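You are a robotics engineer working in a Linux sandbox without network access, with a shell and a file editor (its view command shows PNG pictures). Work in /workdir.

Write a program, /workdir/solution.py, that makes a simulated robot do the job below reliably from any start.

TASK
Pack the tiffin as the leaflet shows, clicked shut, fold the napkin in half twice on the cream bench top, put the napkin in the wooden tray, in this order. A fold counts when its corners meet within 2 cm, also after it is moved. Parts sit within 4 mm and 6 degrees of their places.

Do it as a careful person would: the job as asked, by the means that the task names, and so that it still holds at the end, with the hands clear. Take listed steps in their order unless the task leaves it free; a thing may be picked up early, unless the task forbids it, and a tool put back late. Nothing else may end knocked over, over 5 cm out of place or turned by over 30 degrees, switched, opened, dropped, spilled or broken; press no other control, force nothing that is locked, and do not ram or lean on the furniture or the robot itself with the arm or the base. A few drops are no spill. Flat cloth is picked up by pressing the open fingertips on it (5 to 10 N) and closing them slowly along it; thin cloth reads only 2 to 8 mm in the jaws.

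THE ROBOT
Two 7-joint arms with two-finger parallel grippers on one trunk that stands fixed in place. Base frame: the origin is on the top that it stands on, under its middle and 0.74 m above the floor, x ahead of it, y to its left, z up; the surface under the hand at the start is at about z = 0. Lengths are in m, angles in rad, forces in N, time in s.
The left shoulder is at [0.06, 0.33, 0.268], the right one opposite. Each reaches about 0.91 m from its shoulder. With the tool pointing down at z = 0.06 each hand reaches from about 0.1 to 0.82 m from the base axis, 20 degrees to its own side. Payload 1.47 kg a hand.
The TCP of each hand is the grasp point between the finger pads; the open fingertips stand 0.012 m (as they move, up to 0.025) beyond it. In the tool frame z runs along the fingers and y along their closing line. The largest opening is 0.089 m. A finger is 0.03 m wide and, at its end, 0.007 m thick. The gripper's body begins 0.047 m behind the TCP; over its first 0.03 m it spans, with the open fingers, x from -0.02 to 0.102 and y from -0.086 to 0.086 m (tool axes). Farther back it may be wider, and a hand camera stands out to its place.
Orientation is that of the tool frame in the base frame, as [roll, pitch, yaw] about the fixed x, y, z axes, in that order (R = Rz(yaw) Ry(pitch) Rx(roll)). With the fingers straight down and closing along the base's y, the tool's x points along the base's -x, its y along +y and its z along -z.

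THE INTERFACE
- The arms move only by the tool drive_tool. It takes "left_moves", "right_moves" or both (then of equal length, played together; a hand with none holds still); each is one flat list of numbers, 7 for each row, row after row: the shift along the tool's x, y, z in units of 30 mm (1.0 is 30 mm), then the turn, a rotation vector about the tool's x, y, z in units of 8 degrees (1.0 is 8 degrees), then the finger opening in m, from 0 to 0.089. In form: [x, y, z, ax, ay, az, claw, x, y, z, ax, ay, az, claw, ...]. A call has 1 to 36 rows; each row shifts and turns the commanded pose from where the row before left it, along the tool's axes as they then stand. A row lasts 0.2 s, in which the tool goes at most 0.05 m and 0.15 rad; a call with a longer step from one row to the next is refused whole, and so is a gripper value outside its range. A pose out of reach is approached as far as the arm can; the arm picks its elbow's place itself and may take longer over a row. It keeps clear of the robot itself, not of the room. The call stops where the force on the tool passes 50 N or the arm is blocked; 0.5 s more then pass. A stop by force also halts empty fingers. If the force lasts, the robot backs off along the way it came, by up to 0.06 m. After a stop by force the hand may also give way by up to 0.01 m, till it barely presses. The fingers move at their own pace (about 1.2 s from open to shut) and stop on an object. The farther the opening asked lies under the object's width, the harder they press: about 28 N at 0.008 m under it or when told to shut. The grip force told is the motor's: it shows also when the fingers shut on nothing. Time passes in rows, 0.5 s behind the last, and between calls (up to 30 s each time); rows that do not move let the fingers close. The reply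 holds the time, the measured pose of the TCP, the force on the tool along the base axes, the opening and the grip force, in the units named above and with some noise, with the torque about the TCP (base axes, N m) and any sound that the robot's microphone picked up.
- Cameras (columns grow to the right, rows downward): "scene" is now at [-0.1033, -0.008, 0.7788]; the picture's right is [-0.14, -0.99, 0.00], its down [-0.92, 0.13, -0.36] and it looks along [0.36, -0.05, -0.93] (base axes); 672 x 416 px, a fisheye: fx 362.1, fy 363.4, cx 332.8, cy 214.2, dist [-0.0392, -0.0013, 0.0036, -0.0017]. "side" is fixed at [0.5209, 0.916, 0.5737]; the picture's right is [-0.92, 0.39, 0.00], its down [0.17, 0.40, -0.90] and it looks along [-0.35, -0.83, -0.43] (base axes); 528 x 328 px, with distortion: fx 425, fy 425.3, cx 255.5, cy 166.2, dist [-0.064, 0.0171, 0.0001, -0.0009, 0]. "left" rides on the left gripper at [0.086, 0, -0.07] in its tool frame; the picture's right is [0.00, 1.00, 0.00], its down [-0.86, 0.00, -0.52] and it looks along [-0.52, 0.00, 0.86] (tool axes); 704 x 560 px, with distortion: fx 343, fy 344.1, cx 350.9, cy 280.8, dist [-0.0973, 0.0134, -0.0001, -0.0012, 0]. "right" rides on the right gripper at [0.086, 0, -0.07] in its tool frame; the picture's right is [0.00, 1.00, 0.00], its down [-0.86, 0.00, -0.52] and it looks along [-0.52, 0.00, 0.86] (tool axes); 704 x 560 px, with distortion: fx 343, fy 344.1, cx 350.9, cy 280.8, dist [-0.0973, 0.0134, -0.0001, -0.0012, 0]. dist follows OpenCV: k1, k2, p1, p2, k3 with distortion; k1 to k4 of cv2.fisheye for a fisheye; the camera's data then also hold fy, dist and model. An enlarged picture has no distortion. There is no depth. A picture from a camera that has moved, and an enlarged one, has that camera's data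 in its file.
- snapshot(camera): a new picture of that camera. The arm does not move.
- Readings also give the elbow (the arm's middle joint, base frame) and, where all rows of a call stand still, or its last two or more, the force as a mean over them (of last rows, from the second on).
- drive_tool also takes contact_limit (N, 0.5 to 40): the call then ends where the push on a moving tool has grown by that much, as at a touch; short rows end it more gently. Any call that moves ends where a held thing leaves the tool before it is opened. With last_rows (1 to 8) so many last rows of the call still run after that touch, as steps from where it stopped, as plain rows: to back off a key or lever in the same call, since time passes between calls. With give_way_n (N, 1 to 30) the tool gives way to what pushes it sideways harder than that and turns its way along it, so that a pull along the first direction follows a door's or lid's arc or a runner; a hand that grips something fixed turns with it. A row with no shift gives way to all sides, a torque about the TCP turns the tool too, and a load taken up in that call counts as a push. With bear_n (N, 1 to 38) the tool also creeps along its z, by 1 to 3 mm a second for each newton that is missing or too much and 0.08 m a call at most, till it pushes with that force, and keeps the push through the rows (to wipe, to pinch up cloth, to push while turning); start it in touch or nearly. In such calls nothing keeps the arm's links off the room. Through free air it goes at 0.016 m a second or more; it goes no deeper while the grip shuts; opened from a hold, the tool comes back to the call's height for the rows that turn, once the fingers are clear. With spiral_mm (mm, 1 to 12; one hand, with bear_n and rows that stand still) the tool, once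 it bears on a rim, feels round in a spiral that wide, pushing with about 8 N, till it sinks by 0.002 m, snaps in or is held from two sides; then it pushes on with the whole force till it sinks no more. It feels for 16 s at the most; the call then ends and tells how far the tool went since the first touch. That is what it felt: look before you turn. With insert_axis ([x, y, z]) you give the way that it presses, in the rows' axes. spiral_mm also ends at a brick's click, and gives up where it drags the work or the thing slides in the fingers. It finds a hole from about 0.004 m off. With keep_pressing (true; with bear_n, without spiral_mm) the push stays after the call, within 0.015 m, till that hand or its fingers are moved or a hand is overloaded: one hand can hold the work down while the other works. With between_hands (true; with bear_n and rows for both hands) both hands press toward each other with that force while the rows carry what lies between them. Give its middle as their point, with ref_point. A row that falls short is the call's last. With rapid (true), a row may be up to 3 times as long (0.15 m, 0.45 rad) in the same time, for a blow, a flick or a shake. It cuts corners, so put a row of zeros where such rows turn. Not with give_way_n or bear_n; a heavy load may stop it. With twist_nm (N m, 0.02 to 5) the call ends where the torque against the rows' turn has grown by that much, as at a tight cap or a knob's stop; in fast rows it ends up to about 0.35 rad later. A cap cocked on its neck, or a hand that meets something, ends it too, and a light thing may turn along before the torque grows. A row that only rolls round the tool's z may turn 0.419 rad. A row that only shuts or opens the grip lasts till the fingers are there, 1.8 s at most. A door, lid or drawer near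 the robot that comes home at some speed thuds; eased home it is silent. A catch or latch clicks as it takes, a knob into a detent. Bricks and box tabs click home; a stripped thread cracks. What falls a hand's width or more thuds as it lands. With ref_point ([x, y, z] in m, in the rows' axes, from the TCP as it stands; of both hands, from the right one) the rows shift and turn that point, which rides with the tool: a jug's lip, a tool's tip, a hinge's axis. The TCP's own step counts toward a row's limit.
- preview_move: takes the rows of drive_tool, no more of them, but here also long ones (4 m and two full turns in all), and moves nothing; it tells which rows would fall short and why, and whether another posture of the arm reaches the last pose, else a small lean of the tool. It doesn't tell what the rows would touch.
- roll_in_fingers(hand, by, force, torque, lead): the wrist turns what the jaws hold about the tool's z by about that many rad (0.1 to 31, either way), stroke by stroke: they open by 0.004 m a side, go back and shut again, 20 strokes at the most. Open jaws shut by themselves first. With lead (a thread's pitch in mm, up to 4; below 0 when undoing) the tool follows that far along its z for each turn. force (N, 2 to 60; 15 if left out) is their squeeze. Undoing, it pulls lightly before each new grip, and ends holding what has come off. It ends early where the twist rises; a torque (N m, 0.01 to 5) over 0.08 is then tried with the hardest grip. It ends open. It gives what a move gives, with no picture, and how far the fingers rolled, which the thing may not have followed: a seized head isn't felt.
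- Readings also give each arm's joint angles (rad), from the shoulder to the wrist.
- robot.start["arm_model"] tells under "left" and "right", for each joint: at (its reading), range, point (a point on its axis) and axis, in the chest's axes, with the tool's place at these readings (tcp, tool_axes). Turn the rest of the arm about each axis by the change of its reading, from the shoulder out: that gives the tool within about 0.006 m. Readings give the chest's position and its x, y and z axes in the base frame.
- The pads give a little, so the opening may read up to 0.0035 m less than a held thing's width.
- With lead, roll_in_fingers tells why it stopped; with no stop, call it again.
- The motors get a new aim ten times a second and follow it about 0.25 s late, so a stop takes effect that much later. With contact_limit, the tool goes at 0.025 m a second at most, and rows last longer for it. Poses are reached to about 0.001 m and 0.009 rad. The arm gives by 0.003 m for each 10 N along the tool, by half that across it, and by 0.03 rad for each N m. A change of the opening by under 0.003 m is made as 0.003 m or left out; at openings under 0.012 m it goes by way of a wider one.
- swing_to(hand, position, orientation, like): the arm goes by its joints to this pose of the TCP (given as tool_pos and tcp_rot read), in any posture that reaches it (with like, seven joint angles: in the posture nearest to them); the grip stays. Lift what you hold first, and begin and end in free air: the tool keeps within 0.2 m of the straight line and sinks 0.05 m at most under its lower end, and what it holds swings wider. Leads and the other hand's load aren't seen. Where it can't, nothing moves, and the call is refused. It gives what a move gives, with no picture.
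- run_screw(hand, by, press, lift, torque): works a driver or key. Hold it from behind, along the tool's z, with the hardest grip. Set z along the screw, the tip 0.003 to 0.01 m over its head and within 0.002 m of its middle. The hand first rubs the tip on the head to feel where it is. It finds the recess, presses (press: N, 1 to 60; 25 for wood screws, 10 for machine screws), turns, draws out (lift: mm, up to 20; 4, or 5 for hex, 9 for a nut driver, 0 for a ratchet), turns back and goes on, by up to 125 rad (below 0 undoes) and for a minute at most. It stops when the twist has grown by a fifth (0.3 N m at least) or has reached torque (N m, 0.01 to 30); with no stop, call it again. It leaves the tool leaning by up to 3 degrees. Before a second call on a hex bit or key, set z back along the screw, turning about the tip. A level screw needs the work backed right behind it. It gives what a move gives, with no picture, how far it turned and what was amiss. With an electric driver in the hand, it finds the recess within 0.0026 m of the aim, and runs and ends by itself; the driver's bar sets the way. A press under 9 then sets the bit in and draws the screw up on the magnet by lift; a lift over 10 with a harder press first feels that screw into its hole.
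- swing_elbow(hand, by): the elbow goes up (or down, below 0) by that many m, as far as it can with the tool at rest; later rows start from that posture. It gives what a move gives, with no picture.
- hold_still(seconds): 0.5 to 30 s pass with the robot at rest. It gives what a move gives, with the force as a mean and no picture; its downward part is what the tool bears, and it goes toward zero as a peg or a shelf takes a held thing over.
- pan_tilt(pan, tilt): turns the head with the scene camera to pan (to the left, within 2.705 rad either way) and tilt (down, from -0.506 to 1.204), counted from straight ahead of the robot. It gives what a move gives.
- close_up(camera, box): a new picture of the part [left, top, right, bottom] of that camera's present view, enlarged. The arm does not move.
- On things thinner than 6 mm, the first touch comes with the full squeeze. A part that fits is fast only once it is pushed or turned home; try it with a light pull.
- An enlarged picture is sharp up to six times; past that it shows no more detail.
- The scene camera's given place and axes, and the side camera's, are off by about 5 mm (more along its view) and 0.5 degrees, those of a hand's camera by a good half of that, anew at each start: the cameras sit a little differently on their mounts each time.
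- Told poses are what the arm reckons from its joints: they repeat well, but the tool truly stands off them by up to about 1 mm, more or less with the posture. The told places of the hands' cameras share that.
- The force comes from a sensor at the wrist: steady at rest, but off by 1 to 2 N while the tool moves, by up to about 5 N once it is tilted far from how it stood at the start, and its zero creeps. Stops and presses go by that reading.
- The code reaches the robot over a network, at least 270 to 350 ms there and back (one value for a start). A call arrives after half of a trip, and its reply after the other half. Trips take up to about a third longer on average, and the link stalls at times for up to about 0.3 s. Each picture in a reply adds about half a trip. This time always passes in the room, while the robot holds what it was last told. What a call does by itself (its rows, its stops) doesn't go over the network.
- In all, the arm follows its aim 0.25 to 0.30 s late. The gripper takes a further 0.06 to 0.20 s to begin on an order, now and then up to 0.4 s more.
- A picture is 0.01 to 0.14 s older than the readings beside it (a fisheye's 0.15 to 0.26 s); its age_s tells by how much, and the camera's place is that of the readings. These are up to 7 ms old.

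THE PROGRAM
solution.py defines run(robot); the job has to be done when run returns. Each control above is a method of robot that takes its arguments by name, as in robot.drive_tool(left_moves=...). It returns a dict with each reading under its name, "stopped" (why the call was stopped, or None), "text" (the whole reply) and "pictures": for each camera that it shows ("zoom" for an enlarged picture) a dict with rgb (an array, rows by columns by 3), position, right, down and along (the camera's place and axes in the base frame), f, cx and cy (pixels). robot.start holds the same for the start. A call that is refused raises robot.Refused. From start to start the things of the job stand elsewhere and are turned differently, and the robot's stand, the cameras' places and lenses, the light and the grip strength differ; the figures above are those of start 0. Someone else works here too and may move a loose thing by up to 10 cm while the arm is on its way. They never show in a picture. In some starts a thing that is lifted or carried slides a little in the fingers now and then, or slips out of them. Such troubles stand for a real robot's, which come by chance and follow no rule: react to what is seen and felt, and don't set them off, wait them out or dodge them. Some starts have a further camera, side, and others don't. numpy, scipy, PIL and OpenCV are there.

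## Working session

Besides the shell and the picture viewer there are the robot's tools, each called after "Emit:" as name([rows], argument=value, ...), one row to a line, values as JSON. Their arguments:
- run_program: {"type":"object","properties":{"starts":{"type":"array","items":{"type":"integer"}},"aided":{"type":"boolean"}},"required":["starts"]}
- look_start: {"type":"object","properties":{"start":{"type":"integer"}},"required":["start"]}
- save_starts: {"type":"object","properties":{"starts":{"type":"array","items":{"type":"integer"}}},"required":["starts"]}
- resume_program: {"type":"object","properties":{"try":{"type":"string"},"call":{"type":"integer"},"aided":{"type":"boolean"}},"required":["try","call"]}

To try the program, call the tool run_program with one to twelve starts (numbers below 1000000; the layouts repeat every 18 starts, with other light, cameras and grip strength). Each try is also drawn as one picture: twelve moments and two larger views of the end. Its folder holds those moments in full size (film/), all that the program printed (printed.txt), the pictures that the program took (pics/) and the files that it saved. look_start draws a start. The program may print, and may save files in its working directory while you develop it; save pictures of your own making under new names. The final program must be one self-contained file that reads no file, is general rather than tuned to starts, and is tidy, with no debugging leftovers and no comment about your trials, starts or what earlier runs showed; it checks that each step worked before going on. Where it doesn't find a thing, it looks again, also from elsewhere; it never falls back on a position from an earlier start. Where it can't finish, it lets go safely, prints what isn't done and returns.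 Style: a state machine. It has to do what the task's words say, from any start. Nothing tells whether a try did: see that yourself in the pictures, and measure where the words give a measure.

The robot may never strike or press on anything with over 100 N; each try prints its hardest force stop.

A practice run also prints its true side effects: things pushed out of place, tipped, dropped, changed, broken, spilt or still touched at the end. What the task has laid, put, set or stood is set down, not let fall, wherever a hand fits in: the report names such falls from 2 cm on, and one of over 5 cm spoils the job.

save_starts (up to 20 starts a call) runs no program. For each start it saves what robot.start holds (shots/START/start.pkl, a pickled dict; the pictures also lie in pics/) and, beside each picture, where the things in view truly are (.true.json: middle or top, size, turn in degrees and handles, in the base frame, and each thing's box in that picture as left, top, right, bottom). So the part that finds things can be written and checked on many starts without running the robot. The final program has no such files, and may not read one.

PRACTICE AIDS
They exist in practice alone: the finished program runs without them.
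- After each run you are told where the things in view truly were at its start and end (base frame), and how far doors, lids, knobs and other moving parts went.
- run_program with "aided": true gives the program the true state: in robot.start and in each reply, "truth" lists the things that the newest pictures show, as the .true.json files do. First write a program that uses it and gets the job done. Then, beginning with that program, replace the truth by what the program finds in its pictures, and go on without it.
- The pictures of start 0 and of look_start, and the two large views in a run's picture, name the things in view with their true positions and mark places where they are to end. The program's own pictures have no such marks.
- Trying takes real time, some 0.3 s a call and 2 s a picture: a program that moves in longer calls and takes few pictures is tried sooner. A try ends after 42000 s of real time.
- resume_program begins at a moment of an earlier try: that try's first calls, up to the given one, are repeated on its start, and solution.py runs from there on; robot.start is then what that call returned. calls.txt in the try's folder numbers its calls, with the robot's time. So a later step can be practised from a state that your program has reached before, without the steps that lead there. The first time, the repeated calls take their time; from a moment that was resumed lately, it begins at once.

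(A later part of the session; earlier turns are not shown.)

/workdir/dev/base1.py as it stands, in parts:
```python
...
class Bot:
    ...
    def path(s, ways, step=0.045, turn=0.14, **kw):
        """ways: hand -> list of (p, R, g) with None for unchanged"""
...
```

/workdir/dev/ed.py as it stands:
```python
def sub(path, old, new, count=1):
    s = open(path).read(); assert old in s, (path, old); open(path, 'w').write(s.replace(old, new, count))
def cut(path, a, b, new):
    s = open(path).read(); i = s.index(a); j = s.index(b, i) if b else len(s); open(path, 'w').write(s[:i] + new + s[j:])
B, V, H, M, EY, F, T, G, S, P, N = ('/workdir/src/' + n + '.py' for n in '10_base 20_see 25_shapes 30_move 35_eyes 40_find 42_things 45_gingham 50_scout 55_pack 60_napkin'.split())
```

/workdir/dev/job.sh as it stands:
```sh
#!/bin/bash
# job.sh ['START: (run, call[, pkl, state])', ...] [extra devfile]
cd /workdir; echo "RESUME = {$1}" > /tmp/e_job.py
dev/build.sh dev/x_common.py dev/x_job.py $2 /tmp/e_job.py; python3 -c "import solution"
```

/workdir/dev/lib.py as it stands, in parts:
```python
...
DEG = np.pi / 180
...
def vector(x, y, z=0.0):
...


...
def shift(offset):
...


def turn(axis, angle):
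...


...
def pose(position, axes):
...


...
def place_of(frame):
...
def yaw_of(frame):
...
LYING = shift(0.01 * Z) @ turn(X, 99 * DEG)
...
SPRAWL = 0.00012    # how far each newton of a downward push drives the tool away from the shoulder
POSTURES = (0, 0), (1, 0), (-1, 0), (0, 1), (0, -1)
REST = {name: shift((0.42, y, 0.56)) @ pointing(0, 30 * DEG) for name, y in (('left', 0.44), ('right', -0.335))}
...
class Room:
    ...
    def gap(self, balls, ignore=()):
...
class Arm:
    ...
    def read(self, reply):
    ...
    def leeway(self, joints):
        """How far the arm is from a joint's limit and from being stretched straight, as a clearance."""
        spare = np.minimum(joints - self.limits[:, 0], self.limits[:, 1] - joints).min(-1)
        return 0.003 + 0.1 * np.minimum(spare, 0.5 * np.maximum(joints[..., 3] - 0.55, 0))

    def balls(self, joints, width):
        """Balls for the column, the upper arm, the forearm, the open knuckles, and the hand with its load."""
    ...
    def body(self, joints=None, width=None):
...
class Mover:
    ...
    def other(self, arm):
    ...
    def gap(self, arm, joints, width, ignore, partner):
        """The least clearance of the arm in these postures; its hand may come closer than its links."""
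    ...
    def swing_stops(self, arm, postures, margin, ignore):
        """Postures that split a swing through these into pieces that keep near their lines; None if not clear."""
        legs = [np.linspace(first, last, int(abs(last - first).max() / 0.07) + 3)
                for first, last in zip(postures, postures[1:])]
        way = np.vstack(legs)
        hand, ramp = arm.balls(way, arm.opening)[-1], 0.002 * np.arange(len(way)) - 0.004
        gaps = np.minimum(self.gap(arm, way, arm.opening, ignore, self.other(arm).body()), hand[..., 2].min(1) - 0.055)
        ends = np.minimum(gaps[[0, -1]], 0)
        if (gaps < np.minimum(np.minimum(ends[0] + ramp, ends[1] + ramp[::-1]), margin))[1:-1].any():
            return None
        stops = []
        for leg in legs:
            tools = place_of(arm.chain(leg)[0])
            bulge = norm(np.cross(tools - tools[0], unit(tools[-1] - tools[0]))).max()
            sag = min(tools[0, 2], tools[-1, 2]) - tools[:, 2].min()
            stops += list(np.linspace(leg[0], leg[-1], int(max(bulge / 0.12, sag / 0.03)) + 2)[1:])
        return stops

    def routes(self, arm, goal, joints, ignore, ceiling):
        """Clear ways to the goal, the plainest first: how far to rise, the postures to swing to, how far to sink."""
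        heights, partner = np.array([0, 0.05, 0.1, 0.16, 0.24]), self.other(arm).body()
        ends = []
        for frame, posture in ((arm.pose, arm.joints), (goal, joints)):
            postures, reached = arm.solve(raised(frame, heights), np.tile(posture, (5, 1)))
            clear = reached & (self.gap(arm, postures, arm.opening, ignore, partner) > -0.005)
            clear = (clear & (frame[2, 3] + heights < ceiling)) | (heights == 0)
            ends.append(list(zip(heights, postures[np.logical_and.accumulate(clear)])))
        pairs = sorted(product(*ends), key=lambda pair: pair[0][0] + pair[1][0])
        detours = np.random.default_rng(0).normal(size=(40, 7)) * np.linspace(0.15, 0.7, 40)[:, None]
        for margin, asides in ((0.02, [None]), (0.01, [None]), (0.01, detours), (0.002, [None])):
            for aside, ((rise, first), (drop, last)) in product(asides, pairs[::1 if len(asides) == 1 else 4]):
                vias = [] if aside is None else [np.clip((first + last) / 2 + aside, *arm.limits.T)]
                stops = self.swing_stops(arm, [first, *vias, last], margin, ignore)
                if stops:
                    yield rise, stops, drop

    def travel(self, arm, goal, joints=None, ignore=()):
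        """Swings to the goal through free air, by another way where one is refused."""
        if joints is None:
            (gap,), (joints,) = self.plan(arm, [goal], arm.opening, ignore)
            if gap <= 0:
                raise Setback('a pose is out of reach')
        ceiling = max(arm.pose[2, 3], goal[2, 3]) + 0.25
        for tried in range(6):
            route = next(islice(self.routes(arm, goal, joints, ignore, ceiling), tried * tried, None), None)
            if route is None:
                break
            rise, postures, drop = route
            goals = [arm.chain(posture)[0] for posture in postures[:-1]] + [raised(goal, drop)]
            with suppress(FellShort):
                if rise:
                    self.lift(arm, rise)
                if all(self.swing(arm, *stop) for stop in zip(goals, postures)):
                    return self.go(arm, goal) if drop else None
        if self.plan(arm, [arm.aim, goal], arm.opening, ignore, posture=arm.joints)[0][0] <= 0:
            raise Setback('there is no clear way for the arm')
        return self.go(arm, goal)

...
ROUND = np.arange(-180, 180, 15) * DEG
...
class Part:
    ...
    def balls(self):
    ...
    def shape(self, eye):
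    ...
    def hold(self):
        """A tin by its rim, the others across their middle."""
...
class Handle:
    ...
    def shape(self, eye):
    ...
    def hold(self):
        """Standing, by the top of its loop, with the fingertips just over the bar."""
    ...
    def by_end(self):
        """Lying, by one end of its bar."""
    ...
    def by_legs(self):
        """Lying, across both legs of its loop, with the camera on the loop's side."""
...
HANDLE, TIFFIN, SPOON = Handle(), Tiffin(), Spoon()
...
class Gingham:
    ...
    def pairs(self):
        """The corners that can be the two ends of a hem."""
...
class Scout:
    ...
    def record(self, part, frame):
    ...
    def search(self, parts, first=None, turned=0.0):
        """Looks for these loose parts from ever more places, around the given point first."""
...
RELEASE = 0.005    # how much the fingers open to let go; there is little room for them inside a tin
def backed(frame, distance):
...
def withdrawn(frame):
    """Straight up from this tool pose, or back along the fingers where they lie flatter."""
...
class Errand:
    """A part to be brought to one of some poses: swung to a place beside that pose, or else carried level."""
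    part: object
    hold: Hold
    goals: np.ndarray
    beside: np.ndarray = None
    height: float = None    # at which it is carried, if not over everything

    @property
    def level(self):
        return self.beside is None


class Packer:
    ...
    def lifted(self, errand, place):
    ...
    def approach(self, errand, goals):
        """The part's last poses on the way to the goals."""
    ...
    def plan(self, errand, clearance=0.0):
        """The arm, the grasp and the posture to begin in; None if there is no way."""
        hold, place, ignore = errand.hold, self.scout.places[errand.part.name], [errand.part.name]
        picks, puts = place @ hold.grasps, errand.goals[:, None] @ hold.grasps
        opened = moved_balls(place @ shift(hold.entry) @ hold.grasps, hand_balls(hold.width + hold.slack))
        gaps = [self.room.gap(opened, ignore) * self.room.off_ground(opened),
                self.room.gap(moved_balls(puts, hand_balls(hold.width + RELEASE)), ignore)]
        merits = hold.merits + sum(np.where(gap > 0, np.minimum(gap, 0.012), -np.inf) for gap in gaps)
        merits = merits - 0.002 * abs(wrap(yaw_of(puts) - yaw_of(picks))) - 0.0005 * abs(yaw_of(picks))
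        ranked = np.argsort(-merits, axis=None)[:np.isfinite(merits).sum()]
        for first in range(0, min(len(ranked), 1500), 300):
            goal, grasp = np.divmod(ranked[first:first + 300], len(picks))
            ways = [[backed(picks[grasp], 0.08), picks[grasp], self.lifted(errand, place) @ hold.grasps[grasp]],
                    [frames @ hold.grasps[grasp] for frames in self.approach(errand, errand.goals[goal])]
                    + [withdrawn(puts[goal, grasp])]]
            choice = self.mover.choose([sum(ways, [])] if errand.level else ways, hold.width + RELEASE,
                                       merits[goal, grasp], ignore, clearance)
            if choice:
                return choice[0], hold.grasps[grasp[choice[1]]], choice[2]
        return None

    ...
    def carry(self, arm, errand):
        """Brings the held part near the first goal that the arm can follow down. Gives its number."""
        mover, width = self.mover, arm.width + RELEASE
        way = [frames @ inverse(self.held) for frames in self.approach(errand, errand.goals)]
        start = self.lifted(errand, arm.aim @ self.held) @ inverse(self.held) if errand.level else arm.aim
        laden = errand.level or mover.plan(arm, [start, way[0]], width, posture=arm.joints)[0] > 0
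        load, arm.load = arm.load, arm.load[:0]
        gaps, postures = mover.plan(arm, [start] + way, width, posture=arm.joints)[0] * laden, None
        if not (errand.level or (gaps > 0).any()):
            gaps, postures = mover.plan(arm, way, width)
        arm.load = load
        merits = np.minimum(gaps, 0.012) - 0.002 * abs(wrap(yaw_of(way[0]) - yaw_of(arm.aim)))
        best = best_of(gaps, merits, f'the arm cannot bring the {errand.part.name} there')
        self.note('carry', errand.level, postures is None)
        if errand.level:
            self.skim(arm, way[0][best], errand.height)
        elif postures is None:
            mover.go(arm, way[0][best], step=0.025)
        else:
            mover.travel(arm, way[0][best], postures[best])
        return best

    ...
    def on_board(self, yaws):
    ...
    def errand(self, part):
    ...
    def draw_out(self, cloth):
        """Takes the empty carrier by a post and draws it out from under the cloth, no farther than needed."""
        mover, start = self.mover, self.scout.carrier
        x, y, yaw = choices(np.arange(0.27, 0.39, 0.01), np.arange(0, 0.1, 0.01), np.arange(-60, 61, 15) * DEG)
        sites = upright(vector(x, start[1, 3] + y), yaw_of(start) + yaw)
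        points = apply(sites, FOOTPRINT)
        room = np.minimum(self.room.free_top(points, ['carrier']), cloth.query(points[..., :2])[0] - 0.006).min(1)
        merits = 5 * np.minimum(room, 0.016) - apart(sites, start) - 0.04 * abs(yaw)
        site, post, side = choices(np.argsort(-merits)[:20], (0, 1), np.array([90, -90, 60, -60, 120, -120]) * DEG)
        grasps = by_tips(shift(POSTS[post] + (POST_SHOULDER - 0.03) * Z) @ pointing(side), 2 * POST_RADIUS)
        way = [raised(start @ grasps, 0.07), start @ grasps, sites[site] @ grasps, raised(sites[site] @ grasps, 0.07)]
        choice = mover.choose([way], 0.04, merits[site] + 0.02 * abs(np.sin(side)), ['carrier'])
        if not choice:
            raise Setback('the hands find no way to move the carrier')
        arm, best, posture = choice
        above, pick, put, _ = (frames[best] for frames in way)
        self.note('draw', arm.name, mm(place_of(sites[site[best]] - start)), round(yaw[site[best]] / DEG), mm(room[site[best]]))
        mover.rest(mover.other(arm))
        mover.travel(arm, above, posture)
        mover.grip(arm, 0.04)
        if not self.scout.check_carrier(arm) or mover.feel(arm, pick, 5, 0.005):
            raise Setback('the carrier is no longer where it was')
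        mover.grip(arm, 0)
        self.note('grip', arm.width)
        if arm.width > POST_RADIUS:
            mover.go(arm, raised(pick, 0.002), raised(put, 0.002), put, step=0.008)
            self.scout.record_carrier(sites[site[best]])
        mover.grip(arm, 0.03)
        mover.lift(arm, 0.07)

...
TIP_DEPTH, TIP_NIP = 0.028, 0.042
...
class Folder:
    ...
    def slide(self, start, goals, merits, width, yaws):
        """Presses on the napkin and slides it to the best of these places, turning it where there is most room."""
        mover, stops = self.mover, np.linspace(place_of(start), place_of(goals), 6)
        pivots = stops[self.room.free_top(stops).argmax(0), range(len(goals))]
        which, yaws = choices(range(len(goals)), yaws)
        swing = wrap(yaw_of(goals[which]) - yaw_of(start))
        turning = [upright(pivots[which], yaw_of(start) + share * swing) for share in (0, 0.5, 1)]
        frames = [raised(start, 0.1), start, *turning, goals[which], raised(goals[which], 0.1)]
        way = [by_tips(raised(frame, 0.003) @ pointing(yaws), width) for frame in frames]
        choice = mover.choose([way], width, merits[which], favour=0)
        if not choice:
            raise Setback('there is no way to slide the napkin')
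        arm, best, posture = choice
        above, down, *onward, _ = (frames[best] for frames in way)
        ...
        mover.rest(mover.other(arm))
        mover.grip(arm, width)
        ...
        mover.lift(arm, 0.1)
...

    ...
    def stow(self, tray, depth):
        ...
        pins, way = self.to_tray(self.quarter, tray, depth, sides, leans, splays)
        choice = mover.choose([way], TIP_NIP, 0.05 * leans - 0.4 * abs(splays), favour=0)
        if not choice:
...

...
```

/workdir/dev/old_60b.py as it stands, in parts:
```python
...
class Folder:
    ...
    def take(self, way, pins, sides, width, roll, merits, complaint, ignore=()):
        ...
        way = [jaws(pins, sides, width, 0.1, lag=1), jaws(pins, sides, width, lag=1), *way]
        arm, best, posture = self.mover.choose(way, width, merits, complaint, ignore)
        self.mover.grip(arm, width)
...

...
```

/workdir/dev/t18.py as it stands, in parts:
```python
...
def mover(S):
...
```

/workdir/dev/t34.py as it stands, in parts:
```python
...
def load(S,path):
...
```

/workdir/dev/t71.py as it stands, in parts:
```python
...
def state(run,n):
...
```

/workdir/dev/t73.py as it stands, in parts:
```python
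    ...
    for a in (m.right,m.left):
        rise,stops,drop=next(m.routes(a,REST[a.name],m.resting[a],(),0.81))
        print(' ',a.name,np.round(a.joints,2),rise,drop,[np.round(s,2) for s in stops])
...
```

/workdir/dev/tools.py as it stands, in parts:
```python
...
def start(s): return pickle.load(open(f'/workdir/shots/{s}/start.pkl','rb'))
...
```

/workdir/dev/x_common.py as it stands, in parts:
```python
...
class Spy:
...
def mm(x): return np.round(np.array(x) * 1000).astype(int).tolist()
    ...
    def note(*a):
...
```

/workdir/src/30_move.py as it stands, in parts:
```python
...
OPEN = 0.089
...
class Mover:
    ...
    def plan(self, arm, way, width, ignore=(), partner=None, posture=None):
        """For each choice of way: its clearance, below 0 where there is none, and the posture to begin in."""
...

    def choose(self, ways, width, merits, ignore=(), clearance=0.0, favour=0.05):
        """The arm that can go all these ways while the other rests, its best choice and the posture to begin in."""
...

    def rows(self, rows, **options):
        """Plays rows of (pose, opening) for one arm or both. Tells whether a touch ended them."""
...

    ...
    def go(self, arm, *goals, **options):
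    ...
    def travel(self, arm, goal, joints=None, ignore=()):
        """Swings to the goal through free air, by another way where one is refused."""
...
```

```bash
cd /workdir; for s in 58 63 64 67 68 72 73 74 78 80 83 88; do echo "== $s: $(wc -l < runs/127_start$s/calls.txt) calls; REFUSED $(grep -c REFUSED runs/127_start$s/log.txt) STOPPED $(grep -c STOPPED runs/127_start$s/log.txt)"; grep -h "STOPPED" runs/127_start$s/log.txt | grep -v "contact\|left the tool" | cut -c1-220 | head -8; done; grep -h REFUSED runs/127_start*/log.txt | sed 's/[0-9.-]\+/N/g' | cut -c1-200 | sort | uniq -c | sort -rn | head
```

```text
== 58: 527 calls; REFUSED 0 STOPPED 0
== 63: 345 calls; REFUSED 5 STOPPED 1
== 64: 832 calls; REFUSED 0 STOPPED 1
STOPPED 513 drive_tool stopped in row 6 (right hand): the force on the tool passed its limit at 71 N (the readings are from after the stop); th [([420, 440, 560], [-1.0, -2.0, 1.0]), ([272, -286, 39], [0.0, 0.0, -0.0])]
== 67: 499 calls; REFUSED 0 STOPPED 1
STOPPED 2 swing_to stopped (right hand): the force on the tool passed its limit at 143 N (the readings are from after the stop); the comman [([69, 730, 390], [0.0, 0.0, 0.0]), ([399, -311, 765], [-0.0, -0.0, -0.0])]
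== 68: 553 calls; REFUSED 8 STOPPED 1
== 72: 512 calls; REFUSED 0 STOPPED 1
== 73: 495 calls; REFUSED 0 STOPPED 0
== 74: 716 calls; REFUSED 3 STOPPED 1
STOPPED 676 swing_to stopped (right hand): the arm was blocked; the commanded pose is now the measured one [([205, 272, 325], [0.0, -1.0, 0.0]), ([454, -359, 781], [-2.0, 0.0, -1.0])]
== 78: 515 calls; REFUSED 0 STOPPED 0
== 80: 551 calls; REFUSED 4 STOPPED 0
== 83: 273 calls; REFUSED 0 STOPPED 0
== 88: 546 calls; REFUSED 3 STOPPED 0
      3 REFUSED swing_to was refused: it found no way there; nothing moved [N, N, N] [N  N   N  N N  N  N] from [N, N, N] [ N N  N  N N  N  N]
      2 REFUSED swing_to was refused: it found no way there; nothing moved [N, N, N] [N  N   N  N N  N  N] from [N, N, N] [ N  N  N  N N  N  N]
      2 REFUSED swing_to was refused: it found no way there; nothing moved [N, N, N] [ N N  N  N N  N N] from [N, N, N] [ N N  N  N  N  N  N]
      1 REFUSED swing_to was refused: it found no way there; nothing moved [N, N, N] [N N N  N N N N] from [N, N, N] [N  N N  N N N N]
      1 REFUSED swing_to was refused: it found no way there; nothing moved [N, N, N] [N N N  N N  N N] from [N, N, N] [N N N  N N N N]
      1 REFUSED swing_to was refused: it found no way there; nothing moved [N, N, N] [N N N  N   N N N] from [N, N, N] [N N N  N N N N]
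      1 REFUSED swing_to was refused: it found no way there; nothing moved [N, N, N] [N N N  N   N N N] from [N, N, N] [N  N N  N N N N]
      1 REFUSED swing_to was refused: it found no way there; nothing moved [N, N, N] [N N  N   N N   N  N] from [N, N, N] [N N N  N N N N]
      1 REFUSED swing_to was refused: it found no way there; nothing moved [N, N, N] [N  N N  N N  N  N] from [N, N, N] [N  N N  N N N N]
      1 REFUSED swing_to was refused: it found no way there; nothing moved [N, N, N] [N  N   N  N N  N  N] from [N, N, N] [ N  N N   N N  N   N]
```

```bash
cd /workdir; for s in 58 63 64 67 68 72 73 74 78 80 83 88; do echo "== $s ($((s%18)))"; sed -n '/PACKED cover/,/PACKED handle/p' runs/127_start$s/log.txt | grep -E "plan|carry|SETBACK|find|down|REFUSED|STOPPED" | cut -c1-150 | head -14; done; grep -h "carry False False" runs/127_start*/log.txt | wc -l; cat src/25_shapes.py | head -40
```

```text
== 58 (4)
563 plan left 155 [ 1.  -0.5  0.   2.8 -0.   1.1 -2.6]
584 carry False True
593 down [0, 0, 1]
605 find handle [-1, 0, -1] (0.81, 0.96)
605 plan left 0 [0.3 0.1 0.  2.3 0.  0.9 0.2]
624 carry False True
632 down [0, 0, 2]
645 find handle [2, 0, -4] (0.81, 0.88)
645 plan left 30 [ 0.1 -0.5  0.   2.8 -0.   0.8  0.6]
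660 carry True True
== 63 (9)
567 plan left 145 [-1.8 -0.  -0.1  2.6 -2.9 -0.8 -2.6]
591 carry False False
REFUSED swing_to was refused: it found no way there; nothing moved [205, 904, 364] [-1.27 -0.04 -0.18  2.   -2.18 -0.09 -1.34] from [86, 499, 68] [-1.
REFUSED swing_to was refused: it found no way there; nothing moved [138, 743, 154] [-1.44 -0.02 -0.17  2.33 -2.52 -0.38 -1.98] from [86, 499, 68] [-1.
REFUSED swing_to was refused: it found no way there; nothing moved [205, 904, 364] [-1.27 -0.04 -0.18  2.   -2.18 -0.09 -1.34] from [138, 744, 154] [-
REFUSED swing_to was refused: it found no way there; nothing moved [237, 869, 825] [-0.94 -0.1  -0.2   1.34 -1.5   0.5  -0.05] from [208, 903, 366] [-
REFUSED swing_to was refused: it found no way there; nothing moved [251, 934, 621] [-1.13 -0.07 -0.16  1.66 -1.86  0.21 -0.67] from [208, 903, 366] [-
STOPPED 324 swing_to stopped (left hand): the held thing left the tool; the commanded pose is now the measured one [([249, 933, 619], [1.0, 0.0, 0.0])
604 SETBACK pack it slipped out of the fingers
621 find handle None (0.24, 0.49)
624 find handle None (0.06, 0.7)
629 find handle None (0.12, 0.68)
633 find handle None (0.15, 0.4)
637 find handle None (0.3, 0.63)
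== 64 (10)
505 plan left -144 [ 0.1 -0.1 -0.   2.7  0.3  1.3 -2.7]
521 SETBACK pack the fingers met something on the way to the handle
528 plan left 28 [ 2.3 -0.7 -0.6  2.9 -0.5  1.3  2.6]
547 carry False True
556 down [1, 0, 2]
569 find handle [-3, 2, 0] (0.81, 0.97)
569 plan left 1 [0.2 0.1 0.  2.3 0.  0.9 0.2]
588 carry False True
597 down [0, 0, 0]
609 find handle [0, 1, -4] (0.79, 0.97)
609 plan left 30 [ 0.1 -0.1  0.   2.5 -0.   0.8  0.6]
625 carry True True
== 67 (13)
542 plan left 65 [-1.1  0.2  0.   2.2 -0.1  1.3  0.1]
560 carry False False
570 down [0, 0, 3]
585 find handle [-3, 0, -1] (0.78, 1.0)
585 plan left 0 [-0.2  0.1 -0.   2.3 -0.   0.9 -0.2]
606 carry False True
614 down [0, 0, 0]
627 find handle [0, 0, -5] (0.77, 1.0)
627 plan left 60 [-0.4 -0.  -0.   2.4  0.   0.7  0.6]
642 carry True True
== 68 (14)
567 plan left 161 [-1.8  0.  -0.1  2.5 -2.8 -0.8 -2.4]
589 carry False False
STOPPED 309 drive_tool stopped in row 1 (left hand): the held thing left the tool; the commanded pose is now the measured one [([99, 536, 76], [-0.0, 
590 SETBACK pack it slipped out of the fingers
609 find handle [3, 2, 0] (0.72, 0.98)
609 plan left 158 [-1.8  0.  -0.1  2.6 -2.8 -0.8 -2.5]
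631 carry False False
REFUSED swing_to was refused: it found no way there; nothing moved [347, 761, 191] [-0.9   0.02 -0.23  2.28 -2.14 -0.07 -0.53] from [104, 534, 169] [-
REFUSED swing_to was refused: it found no way there; nothing moved [451, 768, 195] [-0.52  0.25 -0.11  2.06 -1.35  0.82  1.08] from [348, 760, 190] [-
651 down [0, 0, 0]
667 find handle [1, 1, -4] (0.81, 1.0)
667 plan left 60 [-0.5 -0.1 -0.   2.5  0.   0.7  0.5]
682 carry True True
== 72 (0)
545 plan left 152 [ 1.7 -0.3  0.1  2.8  2.9 -0.6  1.4]
566 carry False True
575 down [0, -1, 0]
592 find handle [1, -1, -3] (0.8, 0.94)
592 plan left -60 [ 0.4 -0.2  0.   2.6 -0.   0.8 -0.7]
610 carry True True
== 73 (1)
508 plan left 128 [ 1.5 -0.6 -0.6  2.8 -0.3  1.  -2.8]
529 carry False False
544 down [0, 0, 1]
559 find handle [-2, 1, 0] (0.8, 1.0)
559 plan left -1 [0.3 0.  0.  2.3 0.  0.9 0.2]
579 carry False True
587 down [-1, 0, 2]
600 find handle [0, 0, -3] (0.82, 0.94)
600 plan left 29 [ 0.1 -0.1  0.   2.5 -0.   0.8  0.6]
617 carry True True
== 74 (2)
504 plan left -25 [-0.6 -0.4  0.   2.8 -0.1  1.1 -0.9]
519 carry False True
527 down [-1, 0, -1]
538 find handle [-2, 0, 0] (0.79, 1.0)
538 plan left 0 [-0.2  0.1 -0.   2.3 -0.1  0.9 -0.2]
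556 carry False True
564 down [0, 0, 1]
576 find handle [1, 0, -5] (0.8, 1.0)
576 plan left 60 [-0.4  0.   0.   2.4  0.   0.8  0.6]
591 carry True True
== 78 (6)
509 plan left 99 [ 1.1 -0.3 -0.   2.7  0.1  1.   2.8]
526 carry False True
534 down [0, 0, 1]
548 find handle [-1, -1, -2] (0.8, 0.99)
548 plan left -1 [0.5 0.1 0.  2.2 0.1 0.9 0.4]
568 carry False True
576 down [0, 0, 1]
592 find handle [2, 0, -3] (0.8, 1.0)
592 plan left -62 [ 0.6 -0.1  0.   2.4 -0.   0.8 -0.5]
610 carry True True
== 80 (8)
580 plan left -36 [-2.1 -0.2 -0.1  2.7 -2.8 -0.8  0.1]
600 carry False False
618 down [1, 1, 5]
633 find handle [-2, 1, 0] (0.82, 1.0)
633 plan left 3 [-0.2  0.  -0.   2.3 -0.   0.9 -0.2]
652 carry False True
660 down [0, 0, 1]
673 find handle [0, 0, -3] (0.81, 1.0)
673 plan left 62 [-0.4 -0.  -0.   2.4  0.   0.7  0.6]
688 carry True True
== 83 (11)
== 88 (16)
532 plan left 73 [-0.6 -0.8 -0.5  2.9 -0.5  1.   0.6]
536 SETBACK pack the handle is no longer where it was
552 find handle [-3, 2, -5] (0.56, 0.95)
552 plan left -108 [-1.1 -0.6 -0.   2.9 -0.1  1.1 -3. ]
573 carry False False
583 down [0, 1, 2]
595 find handle [-2, 0, -1] (0.79, 0.95)
595 plan left 0 [-0.2  0.1 -0.   2.3 -0.1  0.9 -0.2]
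615 carry False True
623 down [1, 0, 1]
635 find handle [0, 0, -5] (0.8, 1.0)
635 plan left 60 [-0.4  0.  -0.   2.4  0.   0.8  0.6]
652 carry True True
7


# ------------------------------------------------------ the things' shapes

LEAFLET_HALF, LEAFLET_LENGTH, LEAFLET_LEAN, LEAFLET_TOP = 0.21, 0.3, 30 * DEG, 0.266
TRAY_HALF, TRAY_WALL, TRAY_TOP, TRAY_FLOOR = 0.113, 0.008, 0.022, 0.005
BOARD_HALF, BOARD_TOP = np.array([0.17, 0.125]), 0.009
POSTS, POST_RADIUS, POST_SHOULDER, POST_TOP = vector([0.0507, -0.0507], 0), 0.0048, 0.142, 0.153
SALT_RING, SLOT, SLOT_TOP = vector(0, -0.0785), vector(0.0744, 0), 0.035
FOOTPRINT = np.vstack([circle(0.058, 0 * Z), circle(0.023, SALT_RING), circle(0.012, SLOT)])[:, :3]
TIN_RADIUS, TIN_PITCH = 0.043, 0.036
BAR_HALF, LOOP_HALF, LOOP_TOP, LOOP_RADIUS = np.array([0.061, 0.009, 0.0058]), 0.035, 0.036, 0.0044
LYING = shift(0.01 * Z) @ turn(X, 99 * DEG)
BOWL, BOWL_SIZE, HOLDER = 0.093 * Z, np.array([0.0104, 0.0135, 0.0135]), vector(-0.1475, 0.095, 0.013)
STANDING = 0.005, 0.005, 1e-5, 1e-5, 1e-5, 0.05

# Hue (middle and spread, degrees), then the ranges of saturation and brightness, beside the bench's white.
COLOURS = {'yellow': (42, 14, 0.45, 1, 0.1, 9), 'green': (110, 54, 0.25, 1, 0.05, 9), 'red': (3, 22, 0.3, 1, 0.1, 9),
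           'blue': (218, 24, 0.22, 1, 0.05, 9), 'orange': (22, 12, 0.3, 1, 0.3, 9), 'pale': (0, 180, 0, 0.22, 0.3, 9),
           'black': (0, 180, 0, 1, 0, 0.4), 'steel': (0, 180, 0, 0.4, 0.25, 9),
           'board': (50, 8, 0.28, 0.75, 0.4, 9), 'wood': (31, 9, 0.33, 0.72, 0.25, 9)}


def has_colour(colours, white, name):
    hue, spread, dull, vivid, dark, bright = COLOURS[name]
    hsv = cv2.cvtColor((colours / white).astype(np.float32).reshape(-1, 1, 3), cv2.COLOR_RGB2HSV)
    h, s, v = np.moveaxis(hsv.reshape(colours.shape), -1, 0)
    return (abs(wrap((h - hue) * DEG)) <= spread * DEG) & (s >= dull) & (s <= vivid) & (v >= dark) & (v <= bright)


def leaflet_shape(eye):
    """The sheet's edges and its printed frame; the origin is the middle of its foot, x runs behind it."""
    up = vector(np.sin(LEAFLET_LEAN), 0, np.cos(LEAFLET_LEAN))
    rows = [lines(np.outer(np.linspace(-0.2, 0.2, 30), Y) + rise * up, Y) for rise in (0, 0.097, 0.1845, 0.2715, 0.3)]
    columns = [lines(np.outer(np.linspace(low, 0.27, 20), up) + aside * Y, up)
               for aside, low in ((-0.21, 0.01), (-0.101, 0.1), (0, 0.1), (0.101, 0.01), (0.21, 0.01))]
    return np.vstack(rows + columns) + [0, 0, 0.004, 0, 0, 0, 0]


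def straight_sides(half_x, half_y, height):
```

```bash
cd /workdir; cat > /tmp/ed1.py <<'EOF'
from ed import *
sub(M, """        legs = [np.linspace(first, last, int(abs(last - first).max() / 0.07) + 3)
                for first, last in zip(postures, postures[1:])]
        way = np.vstack(legs)
        hand, ramp = arm.balls(way, arm.opening)[-1], 0.002 * np.arange(len(way)) - 0.004
        gaps = np.minimum(self.gap(arm, way, arm.opening, ignore, self.other(arm).body()), hand[..., 2].min(1) - 0.055)
        ends = np.minimum(gaps[[0, -1]], 0)
        if (gaps < np.minimum(np.minimum(ends[0] + ramp, ends[1] + ramp[::-1]), margin))[1:-1].any():
            return None
""", """        legs = [np.linspace(first, last, int(abs(last - first).max() / 0.07) + 3)
                for first, last in zip(postures, postures[1:])]
        way = np.vstack(legs)
        hand, ramp = arm.balls(way, arm.opening)[-1], 0.002 * np.arange(len(way)) - 0.004
        gaps = np.minimum(self.gap(arm, way, arm.opening, ignore, self.other(arm).body()), hand[..., 2].min(1) - 0.055)
        ends = np.minimum(gaps[[0, -1]], 0)
        tight = (gaps < np.minimum(np.minimum(ends[0] + ramp, ends[1] + ramp[::-1]), margin))[1:-1].any()
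        if tight or way[1:, 3].min() < STRETCHED or hand[..., 2].max() > HEADROOM:
            return None
""")
sub(M, """        for margin, asides in ((0.02, [None]), (0.01, [None]), (0.01, detours), (0.002, [None])):
            for aside, ((rise, first), (drop, last)) in product(asides, pairs[::1 if len(asides) == 1 else 4]):
""", """        for margin, asides, some in ((0.02, [None], pairs[:6]), (0.008, [None], pairs), (0.008, detours, pairs[::4]),
                                     (0.002, [None], pairs)):
            for aside, ((rise, first), (drop, last)) in product(asides, some):
""")
sub(M, "np.maximum(joints[..., 3] - 0.55, 0))", "np.maximum(joints[..., 3] - STRETCHED, 0))")
sub(M, "POSTURES = (0, 0)", "STRETCHED = 0.55    # the elbow's angle below which the arm is too straight to move calmly\nHEADROOM = 0.92\nPOSTURES = (0, 0)")
EOF
PYTHONPATH=dev python3 /tmp/ed1.py; dev/job.sh; python3 dev/t73.py; python3 - <<'EOF'
import pickle,numpy as np
s=pickle.load(open('shots/0/start.pkl','rb'))
print(np.round(s['arm_model']['left']['range'],2))
EOF
cat dev/x_job.py | head -80
```

```text
13 right wall -0.44 rest [-0.61 -0.64  0.28  1.79  0.34  1.47 -0.28] [-0.39 -0.53 -0.02  1.74  0.19  1.44 -0.39]
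  right [ 0.78  0.21  0.09  1.1  -0.02  1.84 -2.28] 0.0 0.0 [array([-0.61, -0.64,  0.28,  1.79,  0.34,  1.47, -0.28])]
     [389, 43, 462] min y -409 max z 767 max x 452
     [433, -44, 497] min y -416 max z 800 max x 487
     [451, -130, 525] min y -420 max z 823 max x 525
     [451, -208, 545] min y -421 max z 836 max x 517
     [439, -276, 557] min y -419 max z 839 max x 494
     [420, -335, 560] min y -423 max z 831 max x 481
  left [-1.51 -0.19 -0.03  1.62 -0.01  1.71  1.6 ] 0.0 0.0 [array([-0.39, -0.53, -0.02,  1.74,  0.19,  1.44, -0.39])]
2 right wall -0.44 rest [-0.61 -0.64  0.28  1.78  0.34  1.47 -0.28] [-0.39 -0.52 -0.02  1.74  0.19  1.44 -0.39]
  right [ 0.78  0.27  0.14  1.02 -0.04  1.86 -2.24] 0.0 0.0 [array([-0.61, -0.64,  0.28,  1.78,  0.34,  1.47, -0.28])]
  left [-1.51 -0.2  -0.03  1.66 -0.01  1.68  1.6 ] 0.0 0.0 [array([-0.39, -0.52, -0.02,  1.74,  0.19,  1.44, -0.39])]
0 right wall -0.6096697910977507 rest [-0.61 -0.64  0.28  1.78  0.33  1.47 -0.28] [-0.39 -0.52 -0.02  1.74  0.19  1.44 -0.39]
  right [ 1.32 -0.68 -0.7   2.02 -0.42  1.67 -2.45] 0.0 0.0 [array([-0.61, -0.64,  0.28,  1.78,  0.33,  1.47, -0.28])]
  left [ 0.47 -0.1   0.03  1.72  0.    1.53 -2.64] 0.0 0.0 [array([-0.39, -0.52, -0.02,  1.74,  0.19,  1.44, -0.39])]
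4 right wall -0.451991021869729 rest [-0.61 -0.64  0.28  1.78  0.34  1.47 -0.28] [-0.39 -0.53 -0.02  1.74  0.19  1.44 -0.39]
  right [ 0.76 -0.2  -0.09  1.74 -0.02  1.6  -2.46] 0.0 0.05 [array([-0.62, -0.53,  0.29,  1.54,  0.31,  1.6 , -0.24])]
  left [ 1.5  -0.7  -0.71  1.76 -0.47  1.91 -2.39] 0.0 0.0 [array([-0.39, -0.53, -0.02,  1.74,  0.19,  1.44, -0.39])]
7 right wall -0.44 rest [-0.61 -0.64  0.28  1.78  0.34  1.47 -0.28] [-0.39 -0.53 -0.02  1.74  0.19  1.44 -0.39]
  right [ 0.82  0.28  0.08  1.   -0.02  1.86 -2.25] 0.0 0.0 [array([-0.61, -0.64,  0.28,  1.78,  0.34,  1.47, -0.28])]
  left [-1.52 -0.16 -0.03  1.53 -0.    1.77  1.6 ] 0.0 0.0 [array([-0.39, -0.53, -0.02,  1.74,  0.19,  1.44, -0.39])]
[[-3.05  3.05]
 [-2.02  2.06]
 [-3.05  3.05]
 [-0.05  3.16]
 [-3.05  3.05]
 [-1.66  3.11]
 [-3.05  3.05]]

import pickle, traceback
def hook(job, robot):
    m, e, k, p, f = job.mover, job.eyes, job.scout, job.packer, job.folder
    s = Spy(m, robot); log = open('log.txt', 'a')
    def true_carrier():
        t = s.t['tiffin carrier']; return upright([*t['centre'][:2], t['foot_top_z'][0]], t['yaw'] * DEG) @ shift([-0.011, 0.022, 0])
    def note(tag, *a):
        a = list(a)
        try:
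            if tag in ('find', 'confirm', 'seat'):
                part, frame = a[:2]; t = s.t[{'cover': 'steel cover', 'handle': 'carrying handle', 'spoon': 'tiffin spoon', 'carrier': 'carrying handle'}.get(part.name, part.name)]
                if frame is not None:
                    own = {'handle': 0.0185 * Z, 'carrier': 0.0185 * Z, 'spoon': (0.005, 0, 0.053)}.get(part.name) if part.name in ('handle', 'spoon', 'carrier') else part.height / 2 * Z
                    frame = mm(apply(frame, own) - t['centre'])
                a[:2] = part.name, frame
                if tag == 'seat': a += ['true', mm(apply(inverse(true_carrier()), t['centre']) - part.seat), t['tilt']]
            if tag == 'check': d = inverse(true_carrier()) @ a[0]; a[0] = (mm(place_of(d)[:2]), round(float(yaw_of(d) / DEG), 1))
            if tag in ('strip', 'quarter'):
                c = apply(inverse(f.hem if tag == 'strip' else f.quarter), np.array(s.t['napkin']['own_corners']))
                a += ['true', str(mm(c)).replace(' ', ''), *([mm(spread(c))] if tag == 'quarter' else [])]
        except KeyError: a = [x.name if hasattr(x, 'name') else mm(place_of(x)) if getattr(x, 'shape', 0) == (4, 4) else x for x in a]
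        if tag == 'STATE':
            a += ['call', BASE[0] + s.n]
            pickle.dump(dict(state=a[0], room=m.room.__dict__, mounts=e.mounts, whites=e.whites, carrier=k.carrier, places=k.places, seated=k.seated, tried=p.tried, clicked=p.clicked, waiting=[q.name for q in job.waiting], spreads=job.spreads, to_do=job.to_do, aims=[(q.aim, q.opening) for q in m.arms],
                             folder={n: ([(c.pose, c.hems, c.score) for c in v] if n == 'tops' and v else v) for n, v in f.__dict__.items() if n in ('middle', 'hem', 'tops', 'sense', 'quarter', 'splays')}), open(f'st_{BASE[0] + s.n}.pkl', 'wb'))
        print(f'{getattr(s, "time", 0):.0f}', tag, *a, file=log, flush=True)
    k.note = p.note = m.note = f.note = job.note = note
    return s
BASE = [0]
def revive(job, path):
    m, e, k, p, f = job.mover, job.eyes, job.scout, job.packer, job.folder
    d = pickle.load(open(path, 'rb')); m.room.__dict__.update(d['room']); e.mounts, e.whites = d['mounts'], d['whites']; k.carrier, k.places, k.seated = d['carrier'], d['places'], d['seated']
    p.tried, p.clicked = d.get('tried', {}), d.get('clicked', set()); job.waiting = [NAMED[n] for n in d.get('waiting', [n.name for n in PARTS if n.name not in k.seated])]; job.spreads = d.get('spreads', 0)
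    job.to_do = d.get('to_do', job.to_do); f.__dict__.update(d.get('folder', {}))
    if f.tops: f.tops = [Corner(*c) for c in f.tops]
    for arm, (aim, opening) in zip(m.arms, d.get('aims', [])): arm.aim, arm.opening = aim, opening
    return d.get('state')
def mend_start(robot):
    st = dict(pickle.load(open(f'/workdir/shots/{START % 18}/start.pkl', 'rb'))); st.update({k: v for k, v in robot.start.items() if k not in ('pictures', 'truth')})
    st['truth'] = robot.start.get('truth', []); robot.start = st
RESUME = {}
def run(robot):
    try:
        if START in RESUME:
            assert robot.start['time_s'] > 1, 'resume driver on a fresh start'
            r, call, *more = RESUME[START]; mend_start(robot); job = Job(robot); BASE[0] = call; hook(job, robot)
            state = revive(job, f'/workdir/runs/{r:03d}_start{START}/' + (more[0] if more else f'st_{call}.pkl')); job.eyes.look('left'); job.eyes.look('right')
            job.run(getattr(job, more[1] if more[1:] else state))
        else: job = Job(robot); hook(job, robot); job.run(job.survey)
    except Exception: print(traceback.format_exc()[-700:])
```

```bash
cd /workdir; cat > /tmp/ed2.py <<'EOF'
from ed import *
sub(M, "HEADROOM = 0.92\n", "HEADROOM = 0.87    # for the wrist, in a swing\n")
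sub(M, "def routes(self, arm, goal, joints, ignore, ceiling):", "def routes(self, arm, goal, joints, ignore):")
sub(M, """            clear = reached & (self.gap(arm, postures, arm.opening, ignore, partner) > -0.005)
            clear = (clear & (frame[2, 3] + heights < ceiling)) | (heights == 0)
            ends.append(list(zip(heights, postures[np.logical_and.accumulate(clear)])))
""", """            clear = reached & (self.gap(arm, postures, arm.opening, ignore, partner) > -0.005) | (heights == 0)
            ends.append(list(zip(heights, postures[np.logical_and.accumulate(clear)])))
""")
sub(M, """        ceiling = max(arm.pose[2, 3], goal[2, 3]) + 0.25
""", "")
sub(M, "self.routes(arm, goal, joints, ignore, ceiling)", "self.routes(arm, goal, joints, ignore)")
sub(M, "way[1:, 3].min() < STRETCHED", "way[:, 3].min() < STRETCHED")
EOF
PYTHONPATH=dev python3 /tmp/ed2.py; sed -i 's/,(),0.81)/,())/' dev/t73.py; dev/job.sh; python3 dev/t73.py | grep -v "min y"; 
cat > dev/t74.py <<'EOF'
import sys; sys.path.insert(0,'dev')
from t71 import *
import glob,re,time
def handle_states():
    got={}
    for f in sorted(glob.glob('runs/1[12]?_start*/log.txt'))[::-1]:
        run=f.split('/')[1]; lay=int(run.split('start')[1])%18
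        t=open(f).read(); m=re.search(r'PACKED cover\n\d+ STATE pack call (\d+)',t)
        if m and lay not in got: got[lay]=(run,int(m[1]))
    return dict(sorted(got.items()))
if __name__=='__main__':
    for lay,(run,n) in handle_states().items():
        d,m,e,k,p=state(run,n); h=k.places['handle']; print(lay,run,n,'handle',mm(place_of(h)),round(yaw_of(h)/DEG),'board',mm(place_of(m.room.board)),round(yaw_of(m.room.board)/DEG),'spoon',mm(place_of(k.places['spoon'])),'carrier',mm(place_of(k.carrier)))
EOF
python3 dev/t74.py
```

```text
13 right wall -0.44 rest [-0.61 -0.64  0.28  1.79  0.34  1.47 -0.28] [-0.39 -0.53 -0.02  1.74  0.19  1.44 -0.39]
  right [ 0.78  0.21  0.09  1.1  -0.02  1.84 -2.28] 0.0 0.0 [array([-0.61, -0.64,  0.28,  1.79,  0.34,  1.47, -0.28])]
  left [-1.51 -0.19 -0.03  1.62 -0.01  1.71  1.6 ] 0.0 0.0 [array([-0.39, -0.53, -0.02,  1.74,  0.19,  1.44, -0.39])]
2 right wall -0.44 rest [-0.61 -0.64  0.28  1.78  0.34  1.47 -0.28] [-0.39 -0.52 -0.02  1.74  0.19  1.44 -0.39]
  right [ 0.78  0.27  0.14  1.02 -0.04  1.86 -2.24] 0.0 0.0 [array([-0.61, -0.64,  0.28,  1.78,  0.34,  1.47, -0.28])]
  left [-1.51 -0.2  -0.03  1.66 -0.01  1.68  1.6 ] 0.0 0.0 [array([-0.39, -0.52, -0.02,  1.74,  0.19,  1.44, -0.39])]
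0 right wall -0.6096697910977507 rest [-0.61 -0.64  0.28  1.78  0.33  1.47 -0.28] [-0.39 -0.52 -0.02  1.74  0.19  1.44 -0.39]
  right [ 1.32 -0.68 -0.7   2.02 -0.42  1.67 -2.45] 0.0 0.0 [array([-0.61, -0.64,  0.28,  1.78,  0.33,  1.47, -0.28])]
  left [ 0.47 -0.1   0.03  1.72  0.    1.53 -2.64] 0.0 0.0 [array([-0.39, -0.52, -0.02,  1.74,  0.19,  1.44, -0.39])]
4 right wall -0.451991021869729 rest [-0.61 -0.64  0.28  1.78  0.34  1.47 -0.28] [-0.39 -0.53 -0.02  1.74  0.19  1.44 -0.39]
  right [ 0.76 -0.2  -0.09  1.74 -0.02  1.6  -2.46] 0.0 0.05 [array([-0.62, -0.53,  0.29,  1.54,  0.31,  1.6 , -0.24])]
  left [ 1.5  -0.7  -0.71  1.76 -0.47  1.91 -2.39] 0.0 0.0 [array([-0.39, -0.53, -0.02,  1.74,  0.19,  1.44, -0.39])]
7 right wall -0.44 rest [-0.61 -0.64  0.28  1.78  0.34  1.47 -0.28] [-0.39 -0.53 -0.02  1.74  0.19  1.44 -0.39]
  right [ 0.82  0.28  0.08  1.   -0.02  1.86 -2.25] 0.0 0.0 [array([-0.61, -0.64,  0.28,  1.78,  0.34,  1.47, -0.28])]
  left [-1.52 -0.16 -0.03  1.53 -0.    1.77  1.6 ] 0.0 0.0 [array([-0.39, -0.53, -0.02,  1.74,  0.19,  1.44, -0.39])]
0 127_start72 304 handle [131, 144, 9] -118 board [353, 174, -1] 0 spoon [205, 268, 12] carrier [341, -52, 0]
1 127_start73 262 handle [140, 182, 12] 129 board [345, 273, -2] -2 spoon [202, 369, 9] carrier [294, 40, 0]
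2 127_start74 275 handle [162, 479, 15] 158 board [353, 475, -1] 0 spoon [205, 571, 14] carrier [323, 245, 0]
3 126_start57 277 handle [159, 512, 9] -93 board [353, 476, 0] 0 spoon [204, 571, 16] carrier [347, 252, 0]
4 127_start58 289 handle [122, 216, 8] -27 board [353, 275, -2] 0 spoon [207, 367, 9] carrier [303, 54, 0]
5 126_start59 326 handle [140, 491, 17] 143 board [340, 463, -1] -4 spoon [201, 567, 11] carrier [272, 207, 0]
6 127_start78 272 handle [125, 165, 8] 101 board [346, 173, 0] -1 spoon [200, 272, 16] carrier [359, -62, 0]
7 126_start61 277 handle [121, 475, 8] -61 board [352, 476, -1] 0 spoon [205, 571, 14] carrier [379, 243, 0]
8 127_start80 301 handle [123, 457, 10] -33 board [346, 477, -1] 2 spoon [197, 564, 11] carrier [321, 226, 0]
9 127_start63 305 handle [110, 480, 8] -125 board [353, 478, -2] -2 spoon [209, 577, 14] carrier [351, 255, 0]
10 127_start64 268 handle [121, 215, 14] 29 board [351, 276, -1] 1 spoon [202, 370, 15] carrier [335, 60, 0]
12 126_start66 333 handle [143, 223, 16] -7 board [351, 275, -2] 0 spoon [204, 371, 14] carrier [386, 39, 0]
13 127_start67 285 handle [124, 560, 8] 61 board [352, 476, -1] 0 spoon [204, 572, 14] carrier [361, 264, 0]
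14 127_start68 296 handle [129, 528, 11] -109 board [353, 477, -1] 0 spoon [206, 570, 11] carrier [347, 265, 0]
15 126_start69 274 handle [125, 469, 9] 98 board [352, 475, -1] 0 spoon [205, 570, 15] carrier [338, 254, 0]
16 127_start88 283 handle [153, 538, 1] 73 board [352, 475, -2] 0 spoon [206, 569, 12] carrier [332, 243, 0]
17 126_start71 323 handle [111, 469, 15] -44 board [303, 524, -1] 0 spoon [155, 621, 15] carrier [330, 303, 0]
```

```bash
cd /workdir; cat > /tmp/ed3.py <<'EOF'
from ed import *
sub(P, '''"""A part to be brought to one of some poses: swung to a place beside that pose, or else carried level."""''',
 '''"""A part to be brought to one of some poses: straight to a place beside that pose, or else carried level."""''')
sub(P, """            ways = [[backed(picks[grasp], 0.08), picks[grasp], self.lifted(errand, place) @ hold.grasps[grasp]],
                    [frames @ hold.grasps[grasp] for frames in self.approach(errand, errand.goals[goal])]
                    + [withdrawn(puts[goal, grasp])]]
            choice = self.mover.choose([sum(ways, [])] if errand.level else ways, hold.width + RELEASE,
                                       merits[goal, grasp], ignore, clearance)
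""", """            carried = [self.lifted(errand, place), *self.approach(errand, errand.goals[goal])]
            way = [backed(picks[grasp], 0.08), picks[grasp], *(frames @ hold.grasps[grasp] for frames in carried),
                   withdrawn(puts[goal, grasp])]
            choice = self.mover.choose(way, hold.width + RELEASE, merits[goal, grasp], ignore, clearance)
""")
sub(P, """        gaps, postures = mover.plan(arm, [start] + way, width, posture=arm.joints)[0] * laden, None
        if not (errand.level or (gaps > 0).any()):
            gaps, postures = mover.plan(arm, way, width)
""", """        gaps = mover.plan(arm, [start] + way, width, posture=arm.joints)[0] * laden
""")
sub(P, """        self.note('carry', errand.level, postures is None)
""", """        self.note('carry', errand.level, mm(gaps.max()))
""")
sub(P, """        elif postures is None:
            mover.go(arm, way[0][best], step=0.025)
        else:
            mover.travel(arm, way[0][best], postures[best])
""", """        else:
            mover.go(arm, way[0][best], step=0.025)
""")
cut(M, "    def choose(self, ways", "    def rows(self", '''    def choose(self, way, width, merits, ignore=(), clearance=0.0, favour=0.05):
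        """The arm that can go this way while the other rests, its best choice and the posture to begin in."""
        plans = [self.plan(arm, way, width, ignore, other.body(self.resting[other], OPEN))
                 for arm, other in zip(self.arms, self.arms[::-1])]
        gaps, postures = map(np.array, zip(*plans))
        if not (gaps > clearance).any():
            return None
        merits = merits + np.minimum(gaps - clearance, 0.015) - 0.006 * abs(postures[..., 4]) + [[favour], [0]]
        which, best = divmod(np.where(gaps > clearance, merits, -np.inf).argmax(), gaps.shape[1])
        return self.arms[which], best, postures[which, best]

''')
sub(P, "mover.choose([way], 0.04,", "mover.choose(way, 0.04,")
sub(N, "mover.choose([way], width,", "mover.choose(way, width,")
sub(N, "mover.choose([way], TIP_NIP,", "mover.choose(way, TIP_NIP,")
EOF
PYTHONPATH=dev python3 /tmp/ed3.py; cat dev/ed.py; grep -n "def rows" src/30_move.py; sed -i 's/ - 0.006 \* abs(postures/ - 0.003 * abs(postures/' src/30_move.py; dev/job.sh
cat > dev/t75.py <<'EOF'
import sys; sys.path.insert(0,'dev')
from t74 import *
for lay,(run,n) in handle_states().items():
    d,m,e,k,p=state(run,n); t0=time.time()
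    steep = p.on_board(ROUND[::2]) @ shift(0.004 * Z) @ turn(X, 25 * DEG)
    stand=Errand(HANDLE, HANDLE.by_legs(), steep, vector(0, 0.02, 0.04))
    out=[]
    for er in [stand]+[Errand(HANDLE, HANDLE.by_end(), p.on_board(np.array(y)*DEG) @ LYING) for y in ([90],[60,120],np.arange(0,360,30))]:
        pl=p.plan(er); out.append('-' if not pl else pl[0].name[0]+str(np.round(pl[2][4],1)))
    s=''
    if lay in (0,1,2,17):
      for y in (90,60,120,30,150,0,180):
        s+=f' {y}:'
        for site in p.on_board(np.array([y])*DEG) @ LYING:
            k.record(HANDLE,site); s+='y' if p.plan(stand,0.002) else 'n'
    print(lay,out,s,round(time.time()-t0))
EOF
python3 dev/t75.py
```

```text
def sub(path, old, new, count=1):
    s = open(path).read(); assert old in s, (path, old); open(path, 'w').write(s.replace(old, new, count))
def cut(path, a, b, new):
    s = open(path).read(); i = s.index(a); j = s.index(b, i) if b else len(s); open(path, 'w').write(s[:i] + new + s[j:])
B, V, H, M, EY, F, T, G, S, P, N = ('/workdir/src/' + n + '.py' for n in '10_base 20_see 25_shapes 30_move 35_eyes 40_find 42_things 45_gingham 50_scout 55_pack 60_napkin'.split())
326:    def rows(self, rows, **options):
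0 ['l2.9', 'l3.0', 'l-0.3', 'l2.8']  90:yyyyyy 60:yyyyyy 120:yyyyyy 30:yyyyyy 150:yyyyyy 0:yyyyny 180:yyyyyy 43
1 ['-', '-', 'l-0.3', 'l-0.3']  90:yyyyyy 60:yyyyyy 120:yyyyyy 30:yyyyyy 150:yyyyyy 0:yyyyyy 180:yyyyyy 39
2 ['-', 'l-0.1', 'l-0.1', 'l-0.1']  90:yyyyyy 60:yyyyyy 120:yyyyyy 30:yyyyyy 150:yyyyyy 0:yyyyny 180:yyyyyy 30
3 ['-', 'l0.2', 'l0.2', 'l0.2']  2
4 ['-', 'l-0.0', 'l-0.0', 'l-0.4']  3
5 ['-', 'l0.0', 'l0.0', 'l0.0']  3
6 ['-', 'l0.1', 'l0.1', 'l0.1']  3
7 ['-', 'l0.2', 'l0.3', 'l0.6']  2
8 ['-', '-', '-', 'l0.3']  3
9 ['-', 'l0.1', 'l0.1', 'l0.1']  3
10 ['-', 'l0.3', 'l0.2', 'l-0.5']  2
12 ['l-0.5', 'l-0.1', 'l-0.1', 'l-0.1']  3
13 ['-', 'l-0.1', 'l-0.1', 'l-0.1']  2
14 ['-', 'l0.1', 'l0.1', 'l-2.7']  3
15 ['-', 'l2.7', 'l2.7', 'l2.7']  2
16 ['-', '-', '-', '-']  0
17 ['-', '-', '-', 'l0.7']  90:yyyyyy 60:yyyyyy 120:yyyyyy 30:yyyyny 150:yyyyyy 0:nyyyny 180:yyyyyy 28
```

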